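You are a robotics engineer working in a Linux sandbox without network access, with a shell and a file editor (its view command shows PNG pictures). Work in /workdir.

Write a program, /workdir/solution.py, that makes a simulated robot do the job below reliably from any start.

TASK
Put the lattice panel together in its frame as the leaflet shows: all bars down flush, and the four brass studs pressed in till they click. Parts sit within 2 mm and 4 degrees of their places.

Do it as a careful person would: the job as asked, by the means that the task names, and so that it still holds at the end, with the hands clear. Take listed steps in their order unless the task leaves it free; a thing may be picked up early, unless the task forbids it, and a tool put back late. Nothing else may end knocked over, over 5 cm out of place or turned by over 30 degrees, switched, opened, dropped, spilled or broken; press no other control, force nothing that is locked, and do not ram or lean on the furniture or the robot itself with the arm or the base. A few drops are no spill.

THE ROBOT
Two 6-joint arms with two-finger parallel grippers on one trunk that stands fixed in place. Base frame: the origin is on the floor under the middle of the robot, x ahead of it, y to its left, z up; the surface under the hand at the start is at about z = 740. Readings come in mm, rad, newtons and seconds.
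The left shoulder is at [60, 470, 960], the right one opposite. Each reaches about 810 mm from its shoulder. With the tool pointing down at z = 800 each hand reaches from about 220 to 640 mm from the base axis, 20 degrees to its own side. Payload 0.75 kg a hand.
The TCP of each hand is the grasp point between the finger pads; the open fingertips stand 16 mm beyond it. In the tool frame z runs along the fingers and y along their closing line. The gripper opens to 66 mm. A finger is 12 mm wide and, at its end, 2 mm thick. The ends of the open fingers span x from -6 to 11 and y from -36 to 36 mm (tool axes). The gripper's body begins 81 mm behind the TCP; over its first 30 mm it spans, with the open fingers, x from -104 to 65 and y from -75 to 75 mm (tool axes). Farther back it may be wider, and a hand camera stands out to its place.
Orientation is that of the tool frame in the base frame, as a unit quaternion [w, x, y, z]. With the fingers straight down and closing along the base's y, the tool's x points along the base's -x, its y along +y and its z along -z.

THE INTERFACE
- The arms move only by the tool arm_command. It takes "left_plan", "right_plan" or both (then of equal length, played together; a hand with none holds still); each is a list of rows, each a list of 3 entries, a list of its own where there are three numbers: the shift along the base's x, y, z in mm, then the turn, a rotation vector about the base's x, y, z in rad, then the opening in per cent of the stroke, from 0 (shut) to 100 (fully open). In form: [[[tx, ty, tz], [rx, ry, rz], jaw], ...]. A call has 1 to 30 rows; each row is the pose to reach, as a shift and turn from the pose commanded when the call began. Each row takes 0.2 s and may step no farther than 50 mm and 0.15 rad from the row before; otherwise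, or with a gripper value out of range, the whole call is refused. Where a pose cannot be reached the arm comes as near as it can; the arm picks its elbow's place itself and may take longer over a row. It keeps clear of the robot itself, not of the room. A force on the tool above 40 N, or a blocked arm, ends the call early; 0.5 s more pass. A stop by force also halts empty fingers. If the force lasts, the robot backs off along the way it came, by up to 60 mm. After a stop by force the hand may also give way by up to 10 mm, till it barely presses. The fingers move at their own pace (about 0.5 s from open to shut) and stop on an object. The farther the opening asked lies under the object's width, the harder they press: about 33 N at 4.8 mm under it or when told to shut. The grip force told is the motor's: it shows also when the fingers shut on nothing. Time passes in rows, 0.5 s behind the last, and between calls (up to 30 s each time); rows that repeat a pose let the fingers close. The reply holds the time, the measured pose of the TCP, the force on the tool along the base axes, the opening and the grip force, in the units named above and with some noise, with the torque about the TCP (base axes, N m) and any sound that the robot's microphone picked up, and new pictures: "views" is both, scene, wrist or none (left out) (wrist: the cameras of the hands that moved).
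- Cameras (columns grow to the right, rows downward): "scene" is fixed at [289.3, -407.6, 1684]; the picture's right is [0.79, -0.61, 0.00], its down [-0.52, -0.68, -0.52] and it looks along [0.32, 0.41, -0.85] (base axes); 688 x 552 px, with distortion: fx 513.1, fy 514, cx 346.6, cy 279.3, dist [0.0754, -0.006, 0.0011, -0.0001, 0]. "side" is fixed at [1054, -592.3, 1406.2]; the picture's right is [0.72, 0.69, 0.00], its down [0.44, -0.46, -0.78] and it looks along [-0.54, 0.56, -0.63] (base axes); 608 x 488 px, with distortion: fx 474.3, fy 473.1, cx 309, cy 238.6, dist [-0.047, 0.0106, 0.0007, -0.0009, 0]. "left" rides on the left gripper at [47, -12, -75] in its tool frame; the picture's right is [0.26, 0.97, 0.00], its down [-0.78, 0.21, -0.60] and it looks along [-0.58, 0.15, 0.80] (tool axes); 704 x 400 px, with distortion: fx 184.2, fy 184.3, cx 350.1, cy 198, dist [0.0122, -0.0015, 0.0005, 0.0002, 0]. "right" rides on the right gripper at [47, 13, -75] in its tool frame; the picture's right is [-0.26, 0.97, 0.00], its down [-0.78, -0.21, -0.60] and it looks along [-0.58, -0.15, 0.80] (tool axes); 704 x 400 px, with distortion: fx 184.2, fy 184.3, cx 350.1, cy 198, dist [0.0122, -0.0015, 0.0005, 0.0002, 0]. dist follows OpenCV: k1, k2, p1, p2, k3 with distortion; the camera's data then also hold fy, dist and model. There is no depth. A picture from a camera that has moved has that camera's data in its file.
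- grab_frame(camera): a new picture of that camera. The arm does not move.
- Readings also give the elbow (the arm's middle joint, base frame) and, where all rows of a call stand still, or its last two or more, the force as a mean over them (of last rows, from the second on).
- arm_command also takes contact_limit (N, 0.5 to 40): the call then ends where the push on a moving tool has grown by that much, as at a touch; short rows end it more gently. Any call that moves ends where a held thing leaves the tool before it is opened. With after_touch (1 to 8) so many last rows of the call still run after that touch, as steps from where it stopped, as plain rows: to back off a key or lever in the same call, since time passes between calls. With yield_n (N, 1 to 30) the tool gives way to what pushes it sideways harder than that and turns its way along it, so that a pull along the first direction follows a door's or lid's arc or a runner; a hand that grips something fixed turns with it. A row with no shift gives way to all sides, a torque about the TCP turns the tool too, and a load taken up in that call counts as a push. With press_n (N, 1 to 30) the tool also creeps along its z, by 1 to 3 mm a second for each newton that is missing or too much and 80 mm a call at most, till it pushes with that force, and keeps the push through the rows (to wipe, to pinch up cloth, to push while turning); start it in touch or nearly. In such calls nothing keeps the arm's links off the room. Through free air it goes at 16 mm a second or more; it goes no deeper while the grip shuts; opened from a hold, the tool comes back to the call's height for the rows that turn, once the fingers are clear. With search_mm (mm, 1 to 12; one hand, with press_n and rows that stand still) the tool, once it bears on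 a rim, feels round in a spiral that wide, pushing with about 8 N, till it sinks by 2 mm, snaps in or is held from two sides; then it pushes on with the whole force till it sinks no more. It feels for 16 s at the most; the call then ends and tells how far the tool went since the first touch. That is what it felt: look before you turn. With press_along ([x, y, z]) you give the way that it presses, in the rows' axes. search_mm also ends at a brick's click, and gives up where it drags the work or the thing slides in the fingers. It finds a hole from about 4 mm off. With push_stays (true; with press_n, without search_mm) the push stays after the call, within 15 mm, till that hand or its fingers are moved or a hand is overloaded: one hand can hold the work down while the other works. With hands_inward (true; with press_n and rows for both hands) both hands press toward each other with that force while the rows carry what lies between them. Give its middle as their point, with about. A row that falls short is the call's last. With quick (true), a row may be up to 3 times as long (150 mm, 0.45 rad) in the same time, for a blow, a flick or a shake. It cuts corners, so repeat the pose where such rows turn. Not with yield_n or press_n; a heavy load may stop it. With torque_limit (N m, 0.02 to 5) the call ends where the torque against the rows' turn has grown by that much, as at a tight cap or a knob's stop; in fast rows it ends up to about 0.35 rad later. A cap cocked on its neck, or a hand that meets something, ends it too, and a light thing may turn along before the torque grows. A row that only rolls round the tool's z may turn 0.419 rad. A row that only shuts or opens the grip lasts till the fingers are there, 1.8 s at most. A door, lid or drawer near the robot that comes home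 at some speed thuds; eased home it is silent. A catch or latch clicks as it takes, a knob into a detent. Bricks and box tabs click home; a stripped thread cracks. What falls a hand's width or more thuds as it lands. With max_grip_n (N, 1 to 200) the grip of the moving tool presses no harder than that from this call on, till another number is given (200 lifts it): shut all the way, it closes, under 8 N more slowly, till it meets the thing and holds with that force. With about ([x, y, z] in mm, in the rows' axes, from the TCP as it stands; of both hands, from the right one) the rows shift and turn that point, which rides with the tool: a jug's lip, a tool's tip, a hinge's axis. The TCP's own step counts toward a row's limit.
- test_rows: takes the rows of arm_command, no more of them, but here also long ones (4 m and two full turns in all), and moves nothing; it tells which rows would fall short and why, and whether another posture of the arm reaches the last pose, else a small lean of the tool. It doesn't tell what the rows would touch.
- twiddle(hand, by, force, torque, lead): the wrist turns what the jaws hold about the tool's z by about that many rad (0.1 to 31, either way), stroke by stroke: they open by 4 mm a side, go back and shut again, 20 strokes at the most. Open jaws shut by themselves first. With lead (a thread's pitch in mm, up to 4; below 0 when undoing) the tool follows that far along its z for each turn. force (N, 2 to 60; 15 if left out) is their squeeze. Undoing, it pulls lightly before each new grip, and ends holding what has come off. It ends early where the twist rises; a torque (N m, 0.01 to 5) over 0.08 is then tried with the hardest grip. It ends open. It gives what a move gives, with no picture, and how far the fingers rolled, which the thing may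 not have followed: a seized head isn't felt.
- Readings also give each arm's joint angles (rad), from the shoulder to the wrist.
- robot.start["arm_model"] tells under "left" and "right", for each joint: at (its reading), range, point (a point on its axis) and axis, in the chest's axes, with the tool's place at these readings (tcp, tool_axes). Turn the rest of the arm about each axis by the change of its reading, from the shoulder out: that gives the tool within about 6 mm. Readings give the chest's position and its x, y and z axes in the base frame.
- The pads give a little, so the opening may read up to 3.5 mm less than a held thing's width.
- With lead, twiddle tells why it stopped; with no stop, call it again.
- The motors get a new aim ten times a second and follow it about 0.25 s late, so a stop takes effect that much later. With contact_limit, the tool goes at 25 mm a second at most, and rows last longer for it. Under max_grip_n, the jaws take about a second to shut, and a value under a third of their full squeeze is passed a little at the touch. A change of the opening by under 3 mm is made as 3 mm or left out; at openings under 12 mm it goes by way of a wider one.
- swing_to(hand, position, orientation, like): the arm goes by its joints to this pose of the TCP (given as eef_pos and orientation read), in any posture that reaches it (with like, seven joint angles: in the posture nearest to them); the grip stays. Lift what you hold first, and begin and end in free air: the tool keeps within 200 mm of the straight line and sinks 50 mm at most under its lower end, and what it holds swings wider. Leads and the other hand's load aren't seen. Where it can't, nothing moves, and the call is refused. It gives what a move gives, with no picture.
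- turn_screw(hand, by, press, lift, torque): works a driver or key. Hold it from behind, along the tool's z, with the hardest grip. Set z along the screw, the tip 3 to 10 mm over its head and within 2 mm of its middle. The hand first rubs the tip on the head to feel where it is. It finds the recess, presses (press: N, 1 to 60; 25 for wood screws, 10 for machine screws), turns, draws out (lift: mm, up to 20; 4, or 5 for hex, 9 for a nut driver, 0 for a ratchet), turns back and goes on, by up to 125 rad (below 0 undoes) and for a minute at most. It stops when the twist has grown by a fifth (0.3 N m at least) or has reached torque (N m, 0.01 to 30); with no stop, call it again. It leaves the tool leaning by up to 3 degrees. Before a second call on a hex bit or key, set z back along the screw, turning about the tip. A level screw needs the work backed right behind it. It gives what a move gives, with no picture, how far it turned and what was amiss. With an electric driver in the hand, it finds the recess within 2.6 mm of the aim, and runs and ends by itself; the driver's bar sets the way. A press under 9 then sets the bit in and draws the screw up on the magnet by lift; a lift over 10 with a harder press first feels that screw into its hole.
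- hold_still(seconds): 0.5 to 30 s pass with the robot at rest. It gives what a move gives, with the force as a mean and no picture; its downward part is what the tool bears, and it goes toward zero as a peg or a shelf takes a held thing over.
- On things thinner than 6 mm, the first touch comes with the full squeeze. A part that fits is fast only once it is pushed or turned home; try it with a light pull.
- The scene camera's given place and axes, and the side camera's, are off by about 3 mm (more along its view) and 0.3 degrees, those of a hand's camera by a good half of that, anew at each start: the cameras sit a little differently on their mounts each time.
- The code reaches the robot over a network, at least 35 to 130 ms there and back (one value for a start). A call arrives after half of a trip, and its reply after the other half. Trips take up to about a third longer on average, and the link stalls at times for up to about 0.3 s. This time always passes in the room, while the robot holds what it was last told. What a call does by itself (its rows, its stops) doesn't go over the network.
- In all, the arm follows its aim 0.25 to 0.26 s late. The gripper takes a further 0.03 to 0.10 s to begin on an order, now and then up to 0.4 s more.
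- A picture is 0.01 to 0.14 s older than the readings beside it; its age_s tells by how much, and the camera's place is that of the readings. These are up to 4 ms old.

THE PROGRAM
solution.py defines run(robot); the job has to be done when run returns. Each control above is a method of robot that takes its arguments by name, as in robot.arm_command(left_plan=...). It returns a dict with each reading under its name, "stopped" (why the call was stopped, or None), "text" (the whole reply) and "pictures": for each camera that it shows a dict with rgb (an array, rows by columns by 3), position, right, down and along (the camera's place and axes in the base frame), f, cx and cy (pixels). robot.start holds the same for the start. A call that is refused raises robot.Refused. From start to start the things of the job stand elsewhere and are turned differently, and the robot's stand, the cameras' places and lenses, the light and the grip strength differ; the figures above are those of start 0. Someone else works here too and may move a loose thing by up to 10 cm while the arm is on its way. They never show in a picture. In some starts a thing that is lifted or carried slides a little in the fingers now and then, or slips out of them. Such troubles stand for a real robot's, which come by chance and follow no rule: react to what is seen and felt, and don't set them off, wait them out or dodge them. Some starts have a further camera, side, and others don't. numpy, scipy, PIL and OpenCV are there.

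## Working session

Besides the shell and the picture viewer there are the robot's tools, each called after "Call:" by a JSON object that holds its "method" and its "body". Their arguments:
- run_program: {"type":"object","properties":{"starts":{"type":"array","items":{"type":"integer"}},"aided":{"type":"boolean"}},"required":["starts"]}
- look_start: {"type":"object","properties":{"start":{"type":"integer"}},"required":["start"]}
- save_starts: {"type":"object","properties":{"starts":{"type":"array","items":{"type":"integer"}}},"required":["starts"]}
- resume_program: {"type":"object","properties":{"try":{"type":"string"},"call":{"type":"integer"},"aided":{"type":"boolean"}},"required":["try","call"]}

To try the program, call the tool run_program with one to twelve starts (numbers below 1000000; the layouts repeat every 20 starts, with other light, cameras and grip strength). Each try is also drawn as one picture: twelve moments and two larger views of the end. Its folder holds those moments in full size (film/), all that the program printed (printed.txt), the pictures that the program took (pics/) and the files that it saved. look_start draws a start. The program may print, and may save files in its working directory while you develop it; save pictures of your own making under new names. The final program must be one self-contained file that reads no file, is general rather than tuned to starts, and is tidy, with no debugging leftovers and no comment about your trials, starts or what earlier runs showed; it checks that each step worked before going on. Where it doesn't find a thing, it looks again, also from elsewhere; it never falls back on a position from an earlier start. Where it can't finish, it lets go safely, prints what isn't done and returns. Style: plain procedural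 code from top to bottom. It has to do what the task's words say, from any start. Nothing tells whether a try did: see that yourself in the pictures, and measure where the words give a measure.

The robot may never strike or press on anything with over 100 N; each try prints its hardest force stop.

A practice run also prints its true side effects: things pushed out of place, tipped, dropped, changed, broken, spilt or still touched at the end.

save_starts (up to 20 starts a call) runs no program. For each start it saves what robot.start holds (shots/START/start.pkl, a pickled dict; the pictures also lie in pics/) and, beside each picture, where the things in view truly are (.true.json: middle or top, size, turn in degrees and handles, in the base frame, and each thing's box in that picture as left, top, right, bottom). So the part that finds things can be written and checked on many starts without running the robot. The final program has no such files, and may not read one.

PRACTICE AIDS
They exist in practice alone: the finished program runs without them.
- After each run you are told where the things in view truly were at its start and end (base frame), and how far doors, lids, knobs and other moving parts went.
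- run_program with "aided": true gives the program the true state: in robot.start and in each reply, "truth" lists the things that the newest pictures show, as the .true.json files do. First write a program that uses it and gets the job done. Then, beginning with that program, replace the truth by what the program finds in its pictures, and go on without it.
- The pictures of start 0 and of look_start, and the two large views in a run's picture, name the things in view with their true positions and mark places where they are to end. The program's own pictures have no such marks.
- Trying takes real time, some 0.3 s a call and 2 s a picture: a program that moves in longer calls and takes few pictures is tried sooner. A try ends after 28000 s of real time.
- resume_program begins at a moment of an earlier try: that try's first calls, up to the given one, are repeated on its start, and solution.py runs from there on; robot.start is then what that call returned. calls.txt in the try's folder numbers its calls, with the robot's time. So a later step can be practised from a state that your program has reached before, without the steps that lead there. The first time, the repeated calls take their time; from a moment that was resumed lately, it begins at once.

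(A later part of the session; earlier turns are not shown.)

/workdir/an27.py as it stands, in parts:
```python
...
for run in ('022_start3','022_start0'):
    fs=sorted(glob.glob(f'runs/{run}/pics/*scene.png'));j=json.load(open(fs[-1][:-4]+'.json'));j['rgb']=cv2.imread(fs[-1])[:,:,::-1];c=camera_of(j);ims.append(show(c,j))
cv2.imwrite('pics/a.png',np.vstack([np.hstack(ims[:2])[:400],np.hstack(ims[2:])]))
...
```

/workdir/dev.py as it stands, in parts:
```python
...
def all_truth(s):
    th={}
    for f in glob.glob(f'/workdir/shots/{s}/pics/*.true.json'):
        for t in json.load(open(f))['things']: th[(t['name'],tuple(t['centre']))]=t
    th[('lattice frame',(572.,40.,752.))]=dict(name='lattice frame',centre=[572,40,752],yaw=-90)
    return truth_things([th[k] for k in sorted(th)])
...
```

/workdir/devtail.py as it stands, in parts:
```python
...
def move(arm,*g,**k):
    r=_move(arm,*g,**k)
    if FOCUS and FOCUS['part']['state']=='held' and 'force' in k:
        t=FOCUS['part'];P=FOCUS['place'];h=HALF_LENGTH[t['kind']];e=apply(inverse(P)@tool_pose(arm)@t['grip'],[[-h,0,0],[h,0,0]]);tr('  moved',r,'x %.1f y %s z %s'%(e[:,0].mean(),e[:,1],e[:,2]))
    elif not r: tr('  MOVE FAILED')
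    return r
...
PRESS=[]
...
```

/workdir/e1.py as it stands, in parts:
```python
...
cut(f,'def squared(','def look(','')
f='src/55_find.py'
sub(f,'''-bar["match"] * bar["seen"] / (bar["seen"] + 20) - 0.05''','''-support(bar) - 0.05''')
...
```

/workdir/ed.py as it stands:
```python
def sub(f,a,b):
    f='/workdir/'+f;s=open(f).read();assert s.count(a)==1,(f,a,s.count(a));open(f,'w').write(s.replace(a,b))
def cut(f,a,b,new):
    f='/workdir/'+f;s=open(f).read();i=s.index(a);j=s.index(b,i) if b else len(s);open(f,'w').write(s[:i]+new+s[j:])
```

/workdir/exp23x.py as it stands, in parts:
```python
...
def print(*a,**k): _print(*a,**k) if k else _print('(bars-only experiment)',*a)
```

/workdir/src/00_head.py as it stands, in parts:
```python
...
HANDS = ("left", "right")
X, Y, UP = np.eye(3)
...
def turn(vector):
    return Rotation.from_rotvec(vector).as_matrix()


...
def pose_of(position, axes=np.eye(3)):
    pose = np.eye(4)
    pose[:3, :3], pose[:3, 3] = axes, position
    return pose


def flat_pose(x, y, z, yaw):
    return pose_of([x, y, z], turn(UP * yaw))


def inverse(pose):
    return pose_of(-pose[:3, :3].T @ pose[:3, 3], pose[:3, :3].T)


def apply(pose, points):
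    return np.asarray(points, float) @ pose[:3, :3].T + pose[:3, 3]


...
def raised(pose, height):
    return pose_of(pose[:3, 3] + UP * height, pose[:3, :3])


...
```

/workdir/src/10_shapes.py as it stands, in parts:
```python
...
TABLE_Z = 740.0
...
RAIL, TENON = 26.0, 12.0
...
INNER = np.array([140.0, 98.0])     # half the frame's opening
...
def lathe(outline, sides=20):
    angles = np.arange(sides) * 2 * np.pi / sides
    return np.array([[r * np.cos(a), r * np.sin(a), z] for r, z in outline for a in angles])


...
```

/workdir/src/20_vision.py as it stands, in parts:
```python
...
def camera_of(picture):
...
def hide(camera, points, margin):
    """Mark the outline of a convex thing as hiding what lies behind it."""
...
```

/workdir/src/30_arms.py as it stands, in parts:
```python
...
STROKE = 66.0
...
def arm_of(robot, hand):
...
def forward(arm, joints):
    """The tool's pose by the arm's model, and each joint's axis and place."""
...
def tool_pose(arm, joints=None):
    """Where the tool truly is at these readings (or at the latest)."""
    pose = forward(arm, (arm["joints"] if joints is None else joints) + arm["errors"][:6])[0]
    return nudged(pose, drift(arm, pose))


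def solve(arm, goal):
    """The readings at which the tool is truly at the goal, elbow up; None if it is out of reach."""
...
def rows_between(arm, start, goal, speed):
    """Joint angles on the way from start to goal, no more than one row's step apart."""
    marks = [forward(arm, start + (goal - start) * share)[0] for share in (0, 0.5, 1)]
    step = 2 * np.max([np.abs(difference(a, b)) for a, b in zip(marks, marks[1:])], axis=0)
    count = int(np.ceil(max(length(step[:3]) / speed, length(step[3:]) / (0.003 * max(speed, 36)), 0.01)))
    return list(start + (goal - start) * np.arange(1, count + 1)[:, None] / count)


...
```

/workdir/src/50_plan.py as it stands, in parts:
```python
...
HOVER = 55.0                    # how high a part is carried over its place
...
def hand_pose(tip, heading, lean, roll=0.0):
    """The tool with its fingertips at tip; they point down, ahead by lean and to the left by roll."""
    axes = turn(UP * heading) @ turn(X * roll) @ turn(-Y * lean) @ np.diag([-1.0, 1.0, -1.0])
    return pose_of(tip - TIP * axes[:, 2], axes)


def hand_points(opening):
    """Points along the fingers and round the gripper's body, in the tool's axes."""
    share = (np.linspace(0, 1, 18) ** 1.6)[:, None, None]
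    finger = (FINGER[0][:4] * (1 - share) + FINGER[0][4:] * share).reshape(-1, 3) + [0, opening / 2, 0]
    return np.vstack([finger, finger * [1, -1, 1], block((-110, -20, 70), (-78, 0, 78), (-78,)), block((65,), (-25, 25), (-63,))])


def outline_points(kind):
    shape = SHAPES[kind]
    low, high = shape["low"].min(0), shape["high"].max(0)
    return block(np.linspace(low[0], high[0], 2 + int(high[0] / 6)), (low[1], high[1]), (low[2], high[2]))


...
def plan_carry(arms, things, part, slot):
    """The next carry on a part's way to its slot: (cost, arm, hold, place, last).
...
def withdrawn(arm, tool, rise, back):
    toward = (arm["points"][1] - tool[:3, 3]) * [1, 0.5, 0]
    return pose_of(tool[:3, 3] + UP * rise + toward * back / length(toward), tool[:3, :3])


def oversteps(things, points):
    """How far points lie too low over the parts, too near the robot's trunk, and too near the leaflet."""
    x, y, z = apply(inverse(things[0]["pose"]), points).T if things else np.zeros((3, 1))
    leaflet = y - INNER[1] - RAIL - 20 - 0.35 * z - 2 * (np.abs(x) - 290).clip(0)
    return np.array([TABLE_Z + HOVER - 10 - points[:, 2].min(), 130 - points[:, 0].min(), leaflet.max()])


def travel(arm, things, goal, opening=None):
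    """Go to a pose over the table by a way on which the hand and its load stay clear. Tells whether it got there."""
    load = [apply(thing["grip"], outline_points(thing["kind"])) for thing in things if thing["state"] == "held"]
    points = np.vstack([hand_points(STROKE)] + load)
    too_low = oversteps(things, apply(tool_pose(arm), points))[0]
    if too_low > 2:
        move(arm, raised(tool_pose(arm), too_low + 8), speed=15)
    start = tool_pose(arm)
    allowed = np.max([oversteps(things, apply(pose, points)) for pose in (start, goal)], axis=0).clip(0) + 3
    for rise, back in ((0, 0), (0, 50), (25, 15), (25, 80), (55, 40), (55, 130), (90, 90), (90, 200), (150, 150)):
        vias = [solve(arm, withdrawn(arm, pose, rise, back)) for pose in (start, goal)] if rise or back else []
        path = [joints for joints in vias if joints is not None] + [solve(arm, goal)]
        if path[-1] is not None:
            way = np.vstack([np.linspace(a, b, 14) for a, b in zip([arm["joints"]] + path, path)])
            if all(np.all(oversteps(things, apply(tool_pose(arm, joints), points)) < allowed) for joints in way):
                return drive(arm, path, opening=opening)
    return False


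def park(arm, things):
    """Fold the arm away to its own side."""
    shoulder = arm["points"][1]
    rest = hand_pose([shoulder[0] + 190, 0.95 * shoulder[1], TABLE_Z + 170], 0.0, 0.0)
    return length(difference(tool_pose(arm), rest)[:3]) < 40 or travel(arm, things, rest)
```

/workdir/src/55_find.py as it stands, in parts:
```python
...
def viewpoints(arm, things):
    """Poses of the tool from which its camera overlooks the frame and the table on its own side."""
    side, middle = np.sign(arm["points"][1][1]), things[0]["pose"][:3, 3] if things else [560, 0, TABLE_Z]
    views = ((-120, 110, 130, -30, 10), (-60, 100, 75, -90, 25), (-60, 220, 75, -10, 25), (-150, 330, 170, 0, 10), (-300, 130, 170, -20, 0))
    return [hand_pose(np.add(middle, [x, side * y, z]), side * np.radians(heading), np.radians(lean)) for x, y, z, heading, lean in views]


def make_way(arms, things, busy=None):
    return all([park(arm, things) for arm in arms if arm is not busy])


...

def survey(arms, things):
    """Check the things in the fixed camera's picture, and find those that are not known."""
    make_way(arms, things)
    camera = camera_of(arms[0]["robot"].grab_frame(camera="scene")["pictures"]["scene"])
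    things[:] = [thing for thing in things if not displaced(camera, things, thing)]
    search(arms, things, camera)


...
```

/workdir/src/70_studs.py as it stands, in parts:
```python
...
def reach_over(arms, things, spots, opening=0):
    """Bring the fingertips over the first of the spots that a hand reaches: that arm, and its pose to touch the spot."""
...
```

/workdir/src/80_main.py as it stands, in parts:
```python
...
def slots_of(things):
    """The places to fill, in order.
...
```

View /workdir/pics/a1.png

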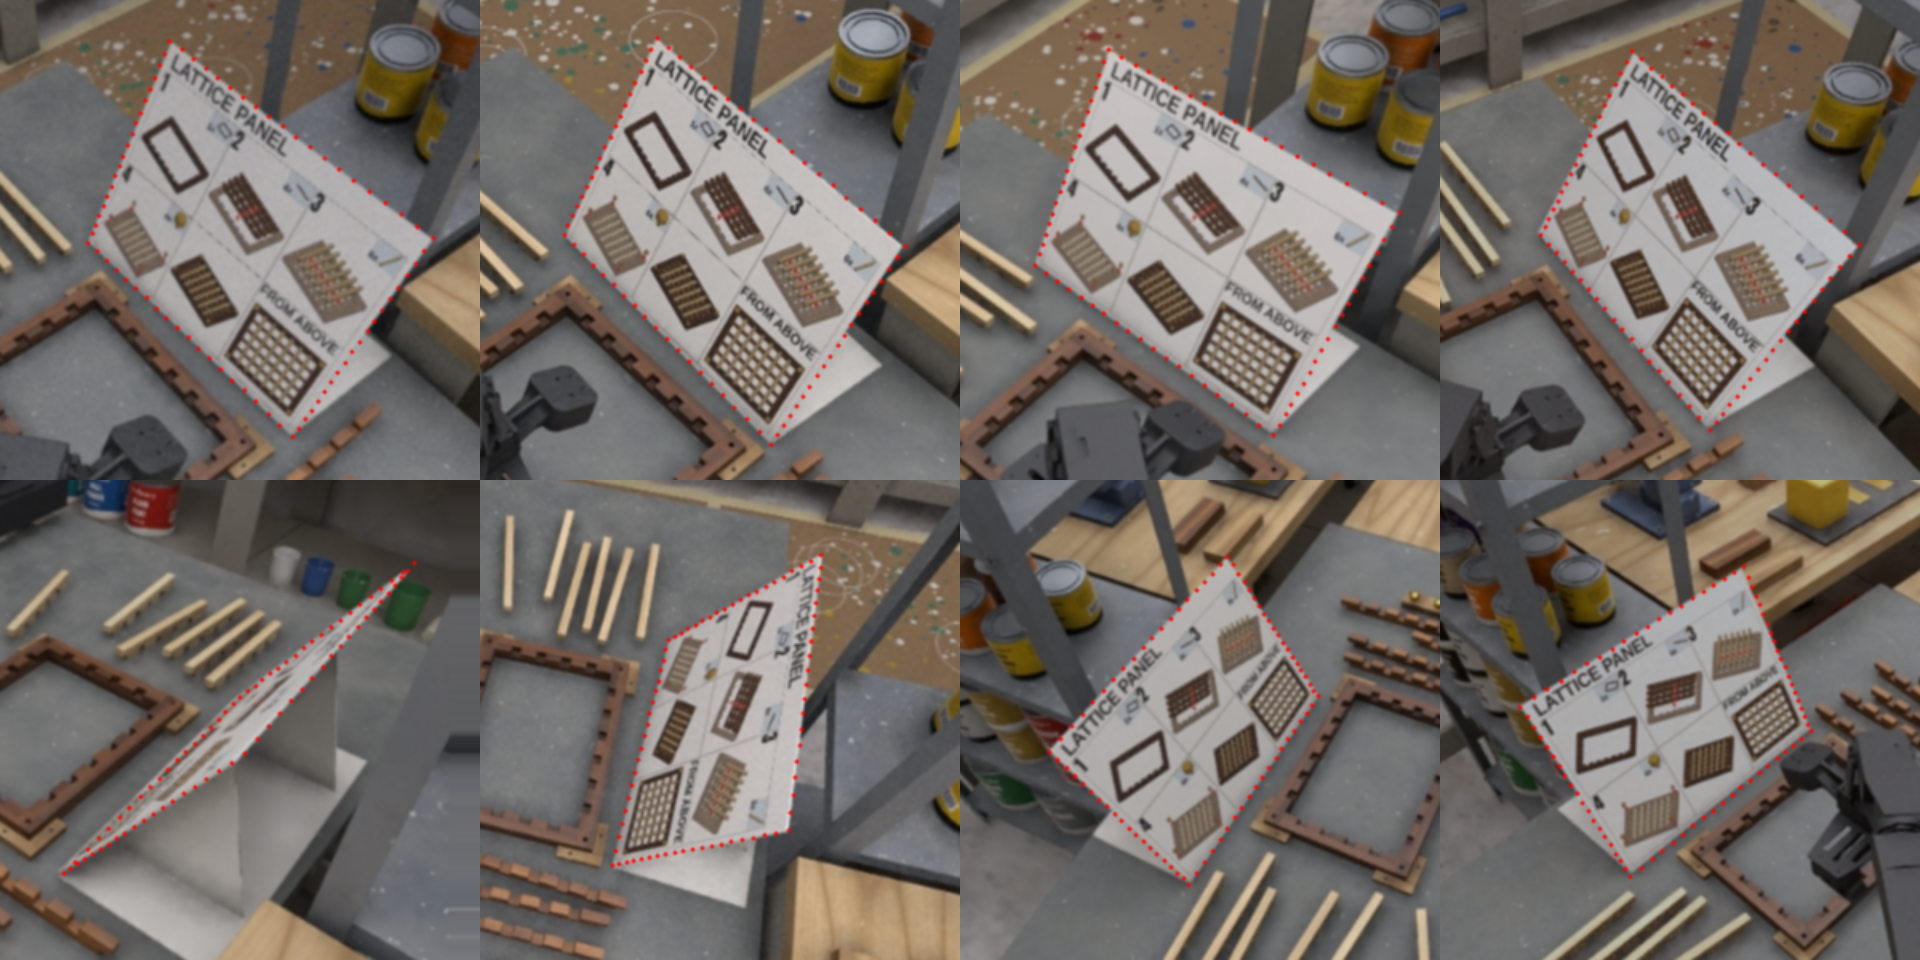

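```bash
cd /workdir; grep -H "STOPPED" runs/02[67]*/trace.txt | cut -c1-220; cat exp25x.py; for r in 026_start115 027_start122 027_start123; do echo == $r; grep -B8 -A8 "STOPPED" runs/$r/trace.txt | cut -c1-170 | head -50; done
```

```text
runs/026_start115/trace.txt:   STOPPED call 57 stopped in row 4 (right hand): the held thing left the tool; the commanded pose is now the measured one
runs/026_start115/trace.txt:   STOPPED call 192 stopped in row 4 (left hand): the held thing left the tool; the commanded pose is now the measured one
runs/027_start120/trace.txt:   STOPPED call 426 stopped in row 5 (left hand): the force on the tool passed its limit at 40 N (the readings are from after the stop); the commanded pose is now the measured one
runs/027_start120/trace.txt:   STOPPED call 494 stopped in row 5 (left hand): the force on the tool passed its limit at 40 N (the readings are from after the stop); the commanded pose is now the measured one
runs/027_start120/trace.txt:   STOPPED call 496 stopped in row 4 (left hand): the force on the tool passed its limit at 40 N (the readings are from after the stop); the commanded pose is now the measured one
runs/027_start120/trace.txt:   STOPPED call 498 stopped in row 7 (left hand): the arm was blocked (hand on something outside); the commanded pose is now the measured one
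runs/027_start122/trace.txt:   STOPPED call 30 stopped in row 4 (right hand): the held thing left the tool; the commanded pose is now the measured one
runs/027_start123/trace.txt:   STOPPED call 149 stopped in row 6 (left hand): the held thing left the tool; the commanded pose is now the measured one
import os
START=int(os.getcwd().split('start')[-1])
DROP=[]
_lift=lift
def lift(arm):
    if DROP and arm['gap']>8 and arm['opening']==0:
        roll=DROP.pop();part=FOCUS['part']
        move(arm,raised(tool_pose(arm),22),speed=12);T=raised(tool_pose(arm),18)
        if roll: T=nudged(T,np.r_[0,0,0,part['pose'][:3,0]*np.radians(roll)])
        ok=move(arm,T,speed=20);grip(arm,arm['gap']+8);grip(arm,0);tr('DROPPED',roll,ok);move(arm,raised(tool_pose(arm),20))
    else: _lift(arm)
def tell(robot):
    for t in robot.grab_frame(camera='scene').get('truth',[]):
        if t.get('tilt') or 'stud' in t['name']: tr('  TRUTH',t['name'],t['centre'],'yaw',t['yaw'],'tilt',t['tilt'],t['foot_top_z'])
def run(robot):
    robot=Rec(robot)
    try:
        arms,things=[arm_of(robot,hand) for hand in HANDS],[]
        for arm in arms: take_control(arm)
        survey(arms,things);look_round(arms,things)
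        def up(things): return all(upright(t['pose']) for t in things) and not any(missing(things,k) for k in COUNTS)
        if START%2==0:
            holes=holes_of(things[0]['pose']);hole=min(holes,key=lambda h:length(h[:2,3]-[461,-113]))
            spots=[things[[t['kind'] for t in things].index('holder')]['pose']@pose_of(X*x) for x in HOLDER_PLACES];spots.sort(key=lambda p:p[0,3])
            for n in range(8):
                if robot.t>620: break
                studs=[t for t in things if t['kind']=='stud'];part=next((t for t in studs if length(t['pose'][:2,3]-hole[:2,3])<6),None) or min(studs,key=lambda t:t['pose'][0,3])
                at_relay=length(part['pose'][:2,3]-hole[:2,3])<6
                others=[t for t in studs if t is not part]
                target=max(holes,key=lambda h:h[1,3]-h[0,3]) if at_relay else hole
                cost,arm,hold,place=best_carry(arms,things,part,turned_ways('stud',target),HOLDS['stud'])
                make_way(arms,things,arm);DROP.append(0);take(arm,things,part,hold);DROP.clear();forget(things,part)
                for _ in range(4):
                    make_way(arms,things);tell(robot);survey(arms,things)
                    part=next((t for t in things if t['kind']=='stud' and not any(t is u for u in others)),None)
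                    if part is None: look_round(arms,things);continue
                    if length(part['pose'][:2,3]-hole[:2,3])<6 and upright(part['pose']): break
                    cost,arm,hold,place,last=plan_carry(arms,things,part,hole)
                    if arm is None: tr('NO PLAN');break
                    make_way(arms,things,arm);origin=part['pose']
                    if take(arm,things,part,hold) and lower_into(arm,things,part,place,last) and last: break
                    if part['state']=='held': set_aside(arm,things,part,origin)
        else:
            slots=slots_of(things)
            for n in range(8):
                if robot.t>620: break
                kind,slot=[slots[2],slots[4]][n%2]
                bars=[t for t in things if t['kind']==kind and upright(t['pose'])];part=min(bars,key=lambda t:t['pose'][0,3]+0.2*abs(t['pose'][1,3]))
                others=[t for t in things if t is not part]
                cost,arm,hold,place=best_carry(arms,things,part,[(0,part['pose'])],side_holds([0],21,(1,.3,0,1.3,3)))
                make_way(arms,things,arm);DROP.append([35,35,-35,-35][n%4]);take(arm,things,part,hold);DROP.clear();forget(things,part)
                for _ in range(4):
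                    make_way(arms,things);tell(robot);survey(arms,things)
                    part=next((t for t in things if t['kind']==kind and not upright(t['pose'])),None)
                    if part is None and missing(things,kind): look_round(arms,things);continue
                    if part is None: break
                    cost,arm,hold,place,last=plan_carry(arms,things,part,slot)
                    if arm is None: tr('NO PLAN');break
                    make_way(arms,things,arm);origin=part['pose']
                    take(arm,things,part,hold) and lower_into(arm,things,part,place,last)
                    if part['state']=='held': set_aside(arm,things,part,origin)
        make_way(arms,things);tell(robot)
    finally: save_all();tr('END call',robot.n,'t %.0f'%robot.t,'cpu %.0f'%_time.process_time())
== 026_start115
  home
  survey 46 - 48 missing [0, 0, 0] gone  new 
TAKE call 48 t 98 long [ 586.2 -232.5  752. ] right k=2 L=40 w=14 head -2 lean 40 roll 0 strain 1.5
  look 50 r m0.88/1306 shift 0.8 2 | m0.82/321 x -0.0 y [ 0.7 -0. ] z [0. 0.] F [-1.2 -0.2 -1.4]
  settle 0 True [ 1.3 -0.4 -1.7  1.3 -0.4 -1.7]
  settle 1 True [ 0.7 -0.5  0.1  0.7 -0.5  0.1]
  took True 13.3 
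  TO [549.   43.5] roll 0 head 90 lean 40 roll 0 True strain 1.7
   STOPPED call 57 stopped in row 4 (right hand): the held thing left the tool; the commanded pose is now the measured one
  TRAVEL FAILED
  LOWER FAILED call 58 0.0
SET ASIDE
  FORGET lo(537,-239,176)
  refit m0.93/184
  refit m0.72/180
  refit m0.68/186
  refit m0.60/179
--
  refit m0.87/306 x 0.3 y [-0.  -0.1] z [ 0.6 -0.3]
  heights [ 0.6 -0.3]
  home
  survey 181 - 183 missing [0, 0, 0] gone  new 
TAKE call 183 t 341 short [519. 405. 752.] left k=2 L=25 w=14 head -97 lean 25 roll 0 strain 0.5
  look 185 l m0.78/963 shift 0.8 4 | m0.77/159 x 1.1 y [ 0.  -0.2] z [0. 0.] F [-1.  -0.5 -0.4]
  settle 3 True [-0.4 -0.3  0.6 -0.4 -0.3  0.6]
  settle 0 True [ 0.3 -0.1  0.8  0.3 -0.1  0.8]
   STOPPED call 192 stopped in row 4 (left hand): the held thing left the tool; the commanded pose is now the measured one
  MOVE FAILED
  took False 0.0 
SET ASIDE
  FORGET sh(524,407,82)
  refit m0.69/70
  refit m0.42/78
  refit m0.34/83
  refit m0.32/84
== 027_start122
  look 16 r m0.79/910 shift 1.3 3 F [-0.3 -0.4 -0.6]
  look 18 r m0.87/1510 shift 0.3 3 F [-2.1 -1.  -0.4]
  missing [0, 0, 0]
  survey 18 - 20 missing [0, 0, 0] gone  new 
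TAKE call 20 t 50 long [ 601.7 -189.9  752. ] right k=2 L=25 w=14 head -1 lean 25 roll 0 strain 0.4
  look 22 r m0.87/1486 shift 0.4 1 | m0.74/316 x -0.1 y [0.2 0.1] z [0. 0.] F [-3.3 -2.5 -0.4]
  settle 2 True [-0.2  0.4 -0.3 -0.2  0.4 -0.3]
  settle 1 True [-0.4 -0.5  0.5 -0.4 -0.5  0.5]
   STOPPED call 30 stopped in row 4 (right hand): the held thing left the tool; the commanded pose is now the measured one
  MOVE FAILED
  took False 0.0 
SET ASIDE
  FORGET lo(603,-187,179)
  refit m0.93/174
  refit m0.71/167
  refit m0.42/155
  refit m0.36/155
== 027_start123
  lowered True call 138
  survey 138 - 140 missing [0, 0, 0] gone  new 
TAKE call 140 t 282 long [392.2 -53.8 752. ] left k=2 L=40 w=28 head 0 lean 40 roll 0 strain 0.3
  look 142 l m0.89/1620 shift 0.8 3 | m0.97/436 x 0.6 y [-0.7 -0.2] z [0. 0.] F [-2.1  3.9  0.4]
  settle 1 True [-1.2 -0.9  1.7 -1.2 -0.9  1.7]
  settle 0 True [ 0.5 -0.7 -0.8  0.5 -0.7 -0.8]
  took True 26.2 
  TO [634.   46.8] roll 0 head 0 lean 40 roll 0 True strain 0.1
   STOPPED call 149 stopped in row 6 (left hand): the held thing left the tool; the commanded pose is now the measured one
  TRAVEL FAILED
  LOWER FAILED call 150 0.0
SET ASIDE
  FORGET lo(558,3,91)
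SURVEY call 153 - 155 missing [1, 0, 0] gone  new 
LOOK ROUND 155
  look 157 l m0.81/1585 shift 0.7 1 F [-2.8  2.3 -1. ]
  look 159 l m0.78/1491 shift 0.4 2 F [-2.6 -0.3 -0.6]
```

```bash
cd /workdir; cat t18.py t5.py t2b.sh t19.py; ls runs/027_start123 | head -20; ls runs/027_start123/pics | tail -5; du -sh runs; df -h /workdir | tail -1
```

```text
exec(open('/workdir/dev.py').read())
ims=[]
for f in sys.argv[1:]:
    j=json.load(open(f+'.json'));j['rgb']=cv2.imread(f+'.png')[:,:,::-1];c=camera_of(j);th=[];find_all(c,th)
    print(f,' '.join('%s(%.0f,%.0f,%.0f%s m%.2f)'%(t['kind'][:2],*t['pose'][:2,3],np.degrees(yaw_of(t['pose'])),'' if t['pose'][2,2]>.99 else ' ROLLED %.1f'%t['pose'][2,2],t.get('match',0)) for t in th))
    px=project(c,apply(inverse(c['pose']),np.array([400,250,750.])));x,y=(px-[130,110]).astype(int).clip(0)
    ims.append(np.hstack([cv2.resize(j['rgb'][y:y+220,x:x+260,::-1],None,fx=3,fy=3,interpolation=cv2.INTER_CUBIC),overlay(c,th,3,2)[3*y:3*y+660,3*x:3*x+780]]))
cv2.imwrite('pics/a1.png',np.vstack(ims))
exec(open('/workdir/dev.py').read())
for st in map(int,sys.argv[2:]):
    s=pickle.load(open(f'shots/{st}/start.pkl','rb'));c=camera_of(s['pictures'][sys.argv[1]]);T=all_truth(st)
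    th=[];t0=time.time();find_all(c,th)
    F=[t for t in T if t['kind']=='frame'][0]['pose']@inverse(th[0]['pose'])
    o=''
    for t in th[1:]:
        p=F@t['pose'];L=[u for u in T if u['kind']==t['kind']]
        d=min(length(u['pose'][:2,3]-p[:2,3]) for u in L) if L else length(p[:2,3]-[587,-380])
        o+=' %s%.0f%s'%(t['kind'][:2],d,('/%.2f'%t['match'] if 'match' in t else '')+('R' if p[2,2]<.9 else ''))
    print(st,'%.1fs'%(time.time()-t0),'F %.2f'%th[0]['match'],th[0]['pose'][:2,3].round(),o)
python3 t2.py q 0 1 2 3 4 5 6 7 8 9 > /tmp/q1.txt 2>&1 &
python3 t2.py q 10 11 12 13 14 15 16 17 18 19 > /tmp/q2.txt 2>&1; wait; cat /tmp/q1.txt /tmp/q2.txt
exec(open('/workdir/dev.py').read())
def cam(f):
    j=json.load(open(f+'.json'));j['rgb']=cv2.imread(f+'.png')[:,:,::-1];return camera_of(j),j
def ray(c,p):
    lens=np.vstack([np.c_[np.diag(c['focal']),c['centre']],UP]);r=cv2.undistortPoints(np.array([[p]],float),lens,np.array(c['dist']))[0,0];return c['pose'][:3,:3]@np.r_[r,1]
c,j=cam('runs/027_start120/pics/025_scene');th=[];find_frame(c,th);F=inverse(th[0]['pose'])
for n,p in (('br',(450.7,315.3)),('bl',(346,190.7)),('back r',(518.7,278))):
    q=ray_at(c,ray(c,p),741);print(n,q,apply(F,q))
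for n,p,b in (('tl',(406,76.7),(346,190.7)),('tr',(546,210),(450.7,315.3))):
    y=ray_at(c,ray(c,b),741)[1];r=ray(c,p);q=c['pose'][:3,3]+r*(y-c['pose'][1,3])/r[1];print(n,q,apply(F,q))
for d in sorted(glob.glob('shots/*/pics'))+sorted(glob.glob('runs/02[67]*/pics')):
    S=sorted(glob.glob(d+'/*scene.png'),key=lambda x:int(x.split('/')[-1].split('_')[0]));j=json.load(open(S[0][:-4]+'.json'));s=''
    if 'runs' in d:
        a,b=[cv2.GaussianBlur(cv2.imread(f,0).astype(np.float32),(0,0),.8) for f in (S[2],S[-1])];c,_=cam(S[2][:-4])
        P=project(c,apply(inverse(c['pose']),np.array([[750,-110,790],[750,190,790],[800,190,960],[800,-110,960.]]))).astype(np.int32);m=np.zeros(a.shape,np.uint8);cv2.fillConvexPoly(m,P,1)
        s='leaflet corr %.3f'%np.corrcoef(a[m>0],b[m>0])[0,1]
    print(d.split('/')[1],np.round(j['position']),np.round(j['along'],2),'f %.0f'%j['f'],'side' if glob.glob(d+'/*side.png') else '    ',s)
calls.txt
drv.pkl
film
film.png
gaps.pkl
look_007.pkl
look_009.pkl
look_011.pkl
look_014.pkl
look_016.pkl
look_018.pkl
look_022.pkl
look_034.pkl
look_041.pkl
look_046.pkl
look_050.pkl
look_062.pkl
look_068.pkl
look_073.pkl
look_077.pkl
352_right.png
354_right.json
354_right.png
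356_right.json
356_right.png
3.0G	runs
/dev/vda        252G  4.7G   77G   6% /
```

```bash
cd /workdir; cat t2.py; cat ed.py; cat ov.py
```

```text
exec(open('dev.py').read())
def desc(h):
    T=h['take'];z=T[:3,2]
    return '%s k=%d lean=%.0f head=%.0f'%('tooth' if h['across'][0] else 'side',round(h['pads'][0]/42),np.degrees(np.arccos(-h['pose'][2,2])),np.degrees(np.arctan2(-h['pose'][1,0],-h['pose'][0,0])))+(' roll=%.0f'%np.degrees(np.arcsin(T[2,1])) if abs(T[2,1])>.01 else '')
for st in map(int,sys.argv[2:]):
    s=pickle.load(open(f'shots/{st}/start.pkl','rb'))
    class R: start=s
    arms=[arm_of(R,h) for h in HANDS]
    th=all_truth(st);th=[t for t in th if t['kind']=='frame']+[t for t in th if t['kind']!='frame']+[dict(kind='holder',pose=flat_pose(587,-380,758,0))]
    for t in th:t['state']='loose'
    out='start %d %s'%(st,[missing(th,k) for k in COUNTS])
    for kind,slot in slots_of(th)[:10]+slots_of(th)[16:]:
        for _ in range(4):
            t0=time.time()
            plans=[plan_carry(arms,th,p,slot)+(p,) for p in th if p['kind']==kind and p['state']=='loose']
            if not plans: break
            cost,arm,hold,place,last,bar=min(plans,key=lambda p:p[0])
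            if arm is None: print('  NO PLAN',kind,[(p[-1]['pose'][:2,3],np.degrees(yaw_of(p[-1]['pose']))) for p in plans]);break
            if sys.argv[1]=='v':print('  %s %s %4.0f -> %s %s %s cost %.1f  %.1fs'%(kind,bar['pose'][:2,3],np.degrees(yaw_of(bar['pose'])),place[:2,3],arm['hand'],desc(hold),cost,time.time()-t0))
            out+=' %s%s%.0f'%(arm['hand'][0] if last else arm['hand'][0].upper(),'r' if 'roll' in desc(hold) else '',cost)
            bar['pose']=place
            if last:bar['state']='home';break
    print(out)
def sub(f,a,b):
    f='/workdir/'+f;s=open(f).read();assert s.count(a)==1,(f,a,s.count(a));open(f,'w').write(s.replace(a,b))
def cut(f,a,b,new):
    f='/workdir/'+f;s=open(f).read();i=s.index(a);j=s.index(b,i) if b else len(s);open(f,'w').write(s[:i]+new+s[j:])
# ov.py run out scale cols crop(x,y,w,h or -) n1 n2 ...   (n with suffix r: raw)
exec(open('/workdir/dev.py').read())
run,out,sc,cols,crop=sys.argv[1:6];sc=float(sc);ims=[]
PIC={9:3,26:5,40:10,33:6}
def load(run,n):
    L=pickle.load(open(f'/workdir/runs/{run}/look_{n:03d}.pkl','rb'))
    calls=[l for l in open(f'/workdir/runs/{run}/calls.txt')]
    f=sorted((x for x in glob.glob(f'/workdir/runs/{run}/pics/*.png') if not x.split('/')[-1].startswith('000')),key=lambda x:int(x.split('/')[-1].split('_')[0]))[L['pic'] if 'pic' in L else PIC[n]][:-4]
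    j=json.load(open(f+'.json'));j['rgb']=cv2.imread(f+'.png')[:,:,::-1]
    c=camera_of(j);c['pose']=L['pose'];hide_fingers(c,L['tool'],L['gap']);return c,L,j
if __name__=='__main__':
  for a in sys.argv[6:]:
    n=int(a.rstrip('r'));c,L,j=load(run,n)
    im=cv2.resize(j['rgb'][:,:,::-1],None,fx=sc,fy=sc,interpolation=cv2.INTER_CUBIC) if a[-1]=='r' else overlay(c,L['things'],sc,2.5)
    if crop!='-':
        x,y,w,h=[int(int(v)*sc) for v in crop.split(',')];im=np.ascontiguousarray(im[y:y+h,x:x+w])
    cv2.putText(im,a,(4,16),0,.55,(0,255,255),1);ims.append(im)
  cols=int(cols)
  while len(ims)%cols:ims.append(ims[0]*0)
  cv2.imwrite(out,np.vstack([np.hstack(ims[i:i+cols]) for i in range(0,len(ims),cols)]))
```

```bash
cd /workdir; python3 - <<'E'
from ed import *
cut('src/50_plan.py','def oversteps(','def park(','''def oversteps(things, points):
    """How far points lie too low over the parts, too near the robot's trunk, and too far behind the frame, where the leaflet leans."""
    _, y, z = apply(inverse(things[0]["pose"]), points).T if things else np.zeros((3, 1))
    return np.array([TABLE_Z + HOVER - 10 - points[:, 2].min(), 130 - points[:, 0].min(), (y - 0.35 * z).max() - INNER[1] - RAIL - 8])


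def drawn_back(things, tool, points):
    """The tool shifted straight toward the robot till these points of it lie in front of the leaflet; None if they do."""
    too_far = oversteps(things, apply(tool, points))[2]
    return pose_of(-too_far * things[0]["pose"][:3, 1]) @ tool if too_far > 3 else None


def travel(arm, things, goal, opening=None):
    """Go to a pose over the table by a way on which the hand and its load stay clear. Tells whether it got there.

    Beside the leaflet it doesn't swing, but goes straight in and out.
    """
    load = [apply(thing["grip"], outline_points(thing["kind"])) for thing in things if thing["state"] == "held"]
    points = np.vstack([hand_points(STROKE)] + load)
    too_low = oversteps(things, apply(tool_pose(arm), points))[0]
    if too_low > 2:
        move(arm, raised(tool_pose(arm), too_low + 8), speed=15)
    way_out, way_in = drawn_back(things, tool_pose(arm), points), drawn_back(things, goal, points)
    if way_out is not None and not move(arm, way_out, speed=20):
        return False
    ends = tool_pose(arm), goal if way_in is None else way_in
    allowed = np.max([oversteps(things, apply(pose, points)) for pose in ends], axis=0).clip(0) + 3
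    for rise, back in ((0, 0), (0, 50), (25, 15), (25, 80), (55, 40), (55, 130), (90, 90), (90, 200), (150, 150)):
        vias = [solve(arm, withdrawn(arm, pose, rise, back)) for pose in ends] if rise or back else []
        path = [joints for joints in vias if joints is not None] + [solve(arm, ends[1])]
        if path[-1] is not None:
            way = np.vstack([np.linspace(a, b, 14) for a, b in zip([arm["joints"]] + path, path)])
            if all(np.all(oversteps(things, apply(tool_pose(arm, joints), points)) < allowed) for joints in way):
                return drive(arm, path, opening=opening) and (way_in is None or move(arm, goal, speed=20))
    return False


''')
E
cat > t22.py <<'E'
exec(open('dev.py').read())
LF=np.array([[float(v) for v in l.split('[')[1].split(']')[0].split()] for l in '''0 [-40.9 172.    7.4 428.8 269.9 150.8]
1 [-21.9 169.8  -0.2 429.4 262.5 154.2]
2 [-52.  172.   -5.2 424.7 277.4 144.4]
3 [-42.4 170.3 -11.1 425.8 258.4 155.6]
4 [ 5 170  -0.4 424.  270.2 150.5]
5 [-91.2 174.8  -6.8 423.4 267.7 147.6]
6 [-32.3 164.2   1.2 424.7 253.6 159.5]
7 [-29.  159.5  -1.8 426.  263.1 153.7]
8 [-19.6 182.8   3.4 421.1 280.2 131.6]
9 [-45.9 173.7   5.9 422.5 274.7 142.7]
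10 [-19.4 185.6   2.  425.1 273.2 143.8]
11 [ -3.  171.1   1.8 422.2 266.2 155.7]
12 [-46.  172.5   3.  423.2 274.9 144.3]
13 [-38.6 175.4  11.9 425.  269.1 146. ]
14 [-19.9 173.5 -13.7 424.3 277.4 137.7]
15 [-81.1 179.7   7.5 424.  274.  145. ]
16 [-51.2 183.    7.  425.3 273.7 142.7]
17 [-24.3 184.4  -8.3 435.8 261.2 153.4]
18 [-17.1 186.1   3.1 425.5 263.8 151. ]
19 [-22.  176.5  -2.4 422.1 274.9 140.4]'''.split('\n')])
F=flat_pose(572,40,740,-np.pi/2)
def leaf(P):
    x,y,a,w,h,d=LF[st];Q=apply(inverse(F@flat_pose(x,y,0,a/200)),P);n=np.array([0,-h,d])/np.hypot(h,d)
    return np.hypot((np.abs(Q[:,0])-w/2).clip(0),(Q@n).clip(0)).min()
LOG=[]
def drive(arm,path,speed=36,opening=None,force=None):
    load=[apply(t['grip'],outline_points(t['kind'])) for t in th if t['state']=='held'];P=np.vstack([hand_points(STROKE)]+load)
    way=np.vstack([np.linspace(a,b,20) for a,b in zip([arm['joints']]+path,path)])
    LOG.append((min(leaf(apply(tool_pose(arm,j),P)) for j in way),sum(len(rows_between(arm,a,b,speed)) for a,b in zip([arm['joints']]+path,path))));arm['joints']=path[-1];return True
def go(what,arm,goal):
    LOG.clear();ok=travel(arm,th,goal);global out
    c=min([l[0] for l in LOG]+[999]);ROWS.append(sum(l[1] for l in LOG))
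    if not ok or c<25 or len(LOG)>1 and what=='carry': out+=' [%s %s%s %.0f n%d]'%(what,arm['hand'][0],'' if ok else ' FAILED',c,len(LOG))
for st in map(int,sys.argv[2:]):
    s=pickle.load(open(f'shots/{st}/start.pkl','rb'));ROWS=[]
    class R: start=s
    arms=[arm_of(R,h) for h in HANDS]
    th=all_truth(st);th=[t for t in th if t['kind']=='frame']+[t for t in th if t['kind']!='frame']+[dict(kind='holder',pose=flat_pose(587,-380,758,0))]
    for t in th:t['state']='loose'
    out='start %d'%st
    assert make_way(arms,th)
    for arm in arms:
        for v in viewpoints(arm,th): go('view',arm,v)
        assert park(arm,th)
    for kind,slot in slots_of(th)[:10]+slots_of(th)[16:]:
        for _ in range(4):
            plans=[plan_carry(arms,th,p,slot)+(p,) for p in th if p['kind']==kind and p['state']=='loose']
            if not plans: break
            cost,arm,hold,place,last,bar=min(plans,key=lambda p:p[0])
            if arm is None: out+=' NO PLAN';break
            go('take',arm,raised(bar['pose']@hold['take'],HOVER));bar.update(state='held',grip=inverse(hold['pose']))
            arm['joints']=solve(arm,raised(bar['pose']@hold['take'],HOVER))
            go('carry',arm,raised(place,HOVER)@hold['pose']);bar.update(state='loose',pose=place)
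            if last and kind!='stud':
                heading=-np.sign(arm['points'][1][1])*np.radians(50);go('inspect',arm,hand_pose(slot[:3,3]+turn(UP*heading)@[-80,0,105],heading,np.radians(35)))
            if last and kind=='stud':
                LOG.clear();a,g=reach_over(arms,th,[apply(slot,UP*16)])
                if a is None: out+=' NO PRESS'
            if not make_way(arms,th): out+=' NO PARK'
            if last:bar['state']='home';break
    print(out,'rows',sum(ROWS),flush=True)
E
(python3 t22.py q 0 1 2 3 4 5 6 7 8 9 > /tmp/q1.txt 2>&1 &
python3 t22.py q 10 11 12 13 14 15 16 17 18 19 > /tmp/q2.txt 2>&1; wait); cat /tmp/q1.txt /tmp/q2.txt
```

```text
start 0 [carry r 42 n2] [carry r 96 n2] [carry r 104 n2] [carry r 95 n2] rows 868
start 1 [carry r 81 n2] [carry r 89 n2] [carry l 67 n2] rows 859
start 2 [carry r 64 n2] [carry r 99 n2] [carry r 88 n2] [carry l 56 n2] rows 856
start 3 [carry r 50 n2] [carry r 83 n2] [carry r 88 n2] [carry r 75 n2] [carry l 62 n2] rows 857
start 4 [carry r 8 n2] [carry r 55 n2] [carry r 79 n2] [carry r 70 n2] [carry l 37 n2] rows 859
start 5 [carry r 94 n2] [carry r 139 n2] [carry r 116 n2] [carry l 55 n2] rows 861
start 6 [carry r 44 n2] [carry r 69 n2] [carry r 81 n2] rows 861
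start 7 [carry r 30 n2] [carry r 81 n2] [carry r 72 n2] [carry r 82 n2] [carry l 53 n2] rows 860
start 8 [carry r 45 n2] [carry r 83 n2] [carry r 92 n2] [carry l 61 n2] rows 858
start 9 [carry r 36 n2] [carry r 96 n2] [carry r 107 n2] [carry r 97 n2] [carry l 58 n2] rows 867
start 10 [carry r 55 n2] [carry r 87 n2] [carry r 94 n2] [carry l 44 n2] rows 865
start 11 [carry r 21 n2] [carry r 76 n2] [carry r 75 n2] [carry l 40 n2] rows 862
start 12 [carry r 43 n2] [carry r 85 n2] [carry r 93 n2] [carry r 103 n2] [carry l 54 n2] rows 859
start 13 [carry r 45 n2] [carry r 113 n2] [carry r 100 n2] [carry l 49 n2] rows 856
start 14 [carry r 78 n2] [carry r 80 n2] [carry r 70 n2] [carry l 31 n2] rows 842
start 15 [carry r 96 n2] [carry r 149 n2] [carry r 128 n2] [carry r 117 n2] [carry l 46 n2] rows 869
start 16 [carry r 40 n2] [carry r 117 n2] [carry r 109 n2] [carry l 55 n2] rows 865
start 17 [carry r 22 n2] [carry r 81 n2] [carry l 50 n2] rows 891
start 18 [carry r 33 n2] [carry r 87 n2] [carry r 103 n2] [carry r 92 n2] [carry l 18 n2] rows 871
start 19 [carry r 34 n2] [carry r 86 n2] [carry r 82 n2] [carry r 92 n2] [carry l 59 n2] rows 871
```

```bash
cd /workdir; python3 - <<'E'
from ed import *
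sub('src/55_find.py','''def survey(arms, things):
    """Check the things in the fixed camera's picture, and find those that are not known."""
    make_way(arms, things)
    camera = camera_of(arms[0]["robot"].grab_frame(camera="scene")["pictures"]["scene"])
''','''def hide_arm(camera, arm):
    tool = tool_pose(arm)
    places = forward(arm, arm["joints"] + arm["errors"][:6])[2] + arm["errors"][6:9]
    for link, radius in ((places[[1, 2]], 65), (places[[2, 4]], 55), (np.array([places[4], apply(tool, -80 * UP)]), 50)):
        hide(camera, np.vstack([end + radius * lathe([(0.5, -0.9), (1, 0), (0.5, 0.9)], 8) for end in link]), 3)
    hide(camera, apply(tool, hand_points(arm["gap"])), 3)


def survey(arms, things):
    """Check the things in the fixed camera's picture, and find those that are not known."""
    make_way(arms, things)
    camera = camera_of(arms[0]["robot"].grab_frame(camera="scene")["pictures"]["scene"])
    for arm in arms:
        hide_arm(camera, arm)
''')
E
cat > t23.py <<'E'
exec(open('/workdir/dev.py').read())
def cam(f):
    j=json.load(open(f+'.json'));j['rgb']=cv2.imread(f+'.png')[:,:,::-1];return camera_of(j),j
ims=[]
for d in sorted(glob.glob('runs/02[67]*')):
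    S=sorted(glob.glob(d+'/pics/*scene.png'),key=lambda x:int(x.split('/')[-1].split('_')[0]));c,j=cam(S[2][:-4])
    arms,th,n=pickle.load(open(sorted(glob.glob(d+'/state_*.pkl'))[1],'rb'))
    for a in arms:
        sh=a['points'][1];a['joints']=solve(a,hand_pose([sh[0]+190,.95*sh[1],TABLE_Z+170],0,0));hide_arm(c,a)
    im=j['rgb'][:,:,::-1].copy();cv2.drawContours(im,cv2.findContours(c['hidden'].astype(np.uint8),cv2.RETR_LIST,cv2.CHAIN_APPROX_NONE)[0],-1,(0,0,255),2)
    cv2.putText(im,d[-3:],(5,30),0,1,(0,255,255),2);ims.append(cv2.resize(im,(330,265),interpolation=cv2.INTER_AREA))
cv2.imwrite('pics/a1.png',np.vstack([np.hstack(ims[i:i+6]) for i in range(0,24,6)]))
E
python3 t23.py
```

```text
(no output)
```

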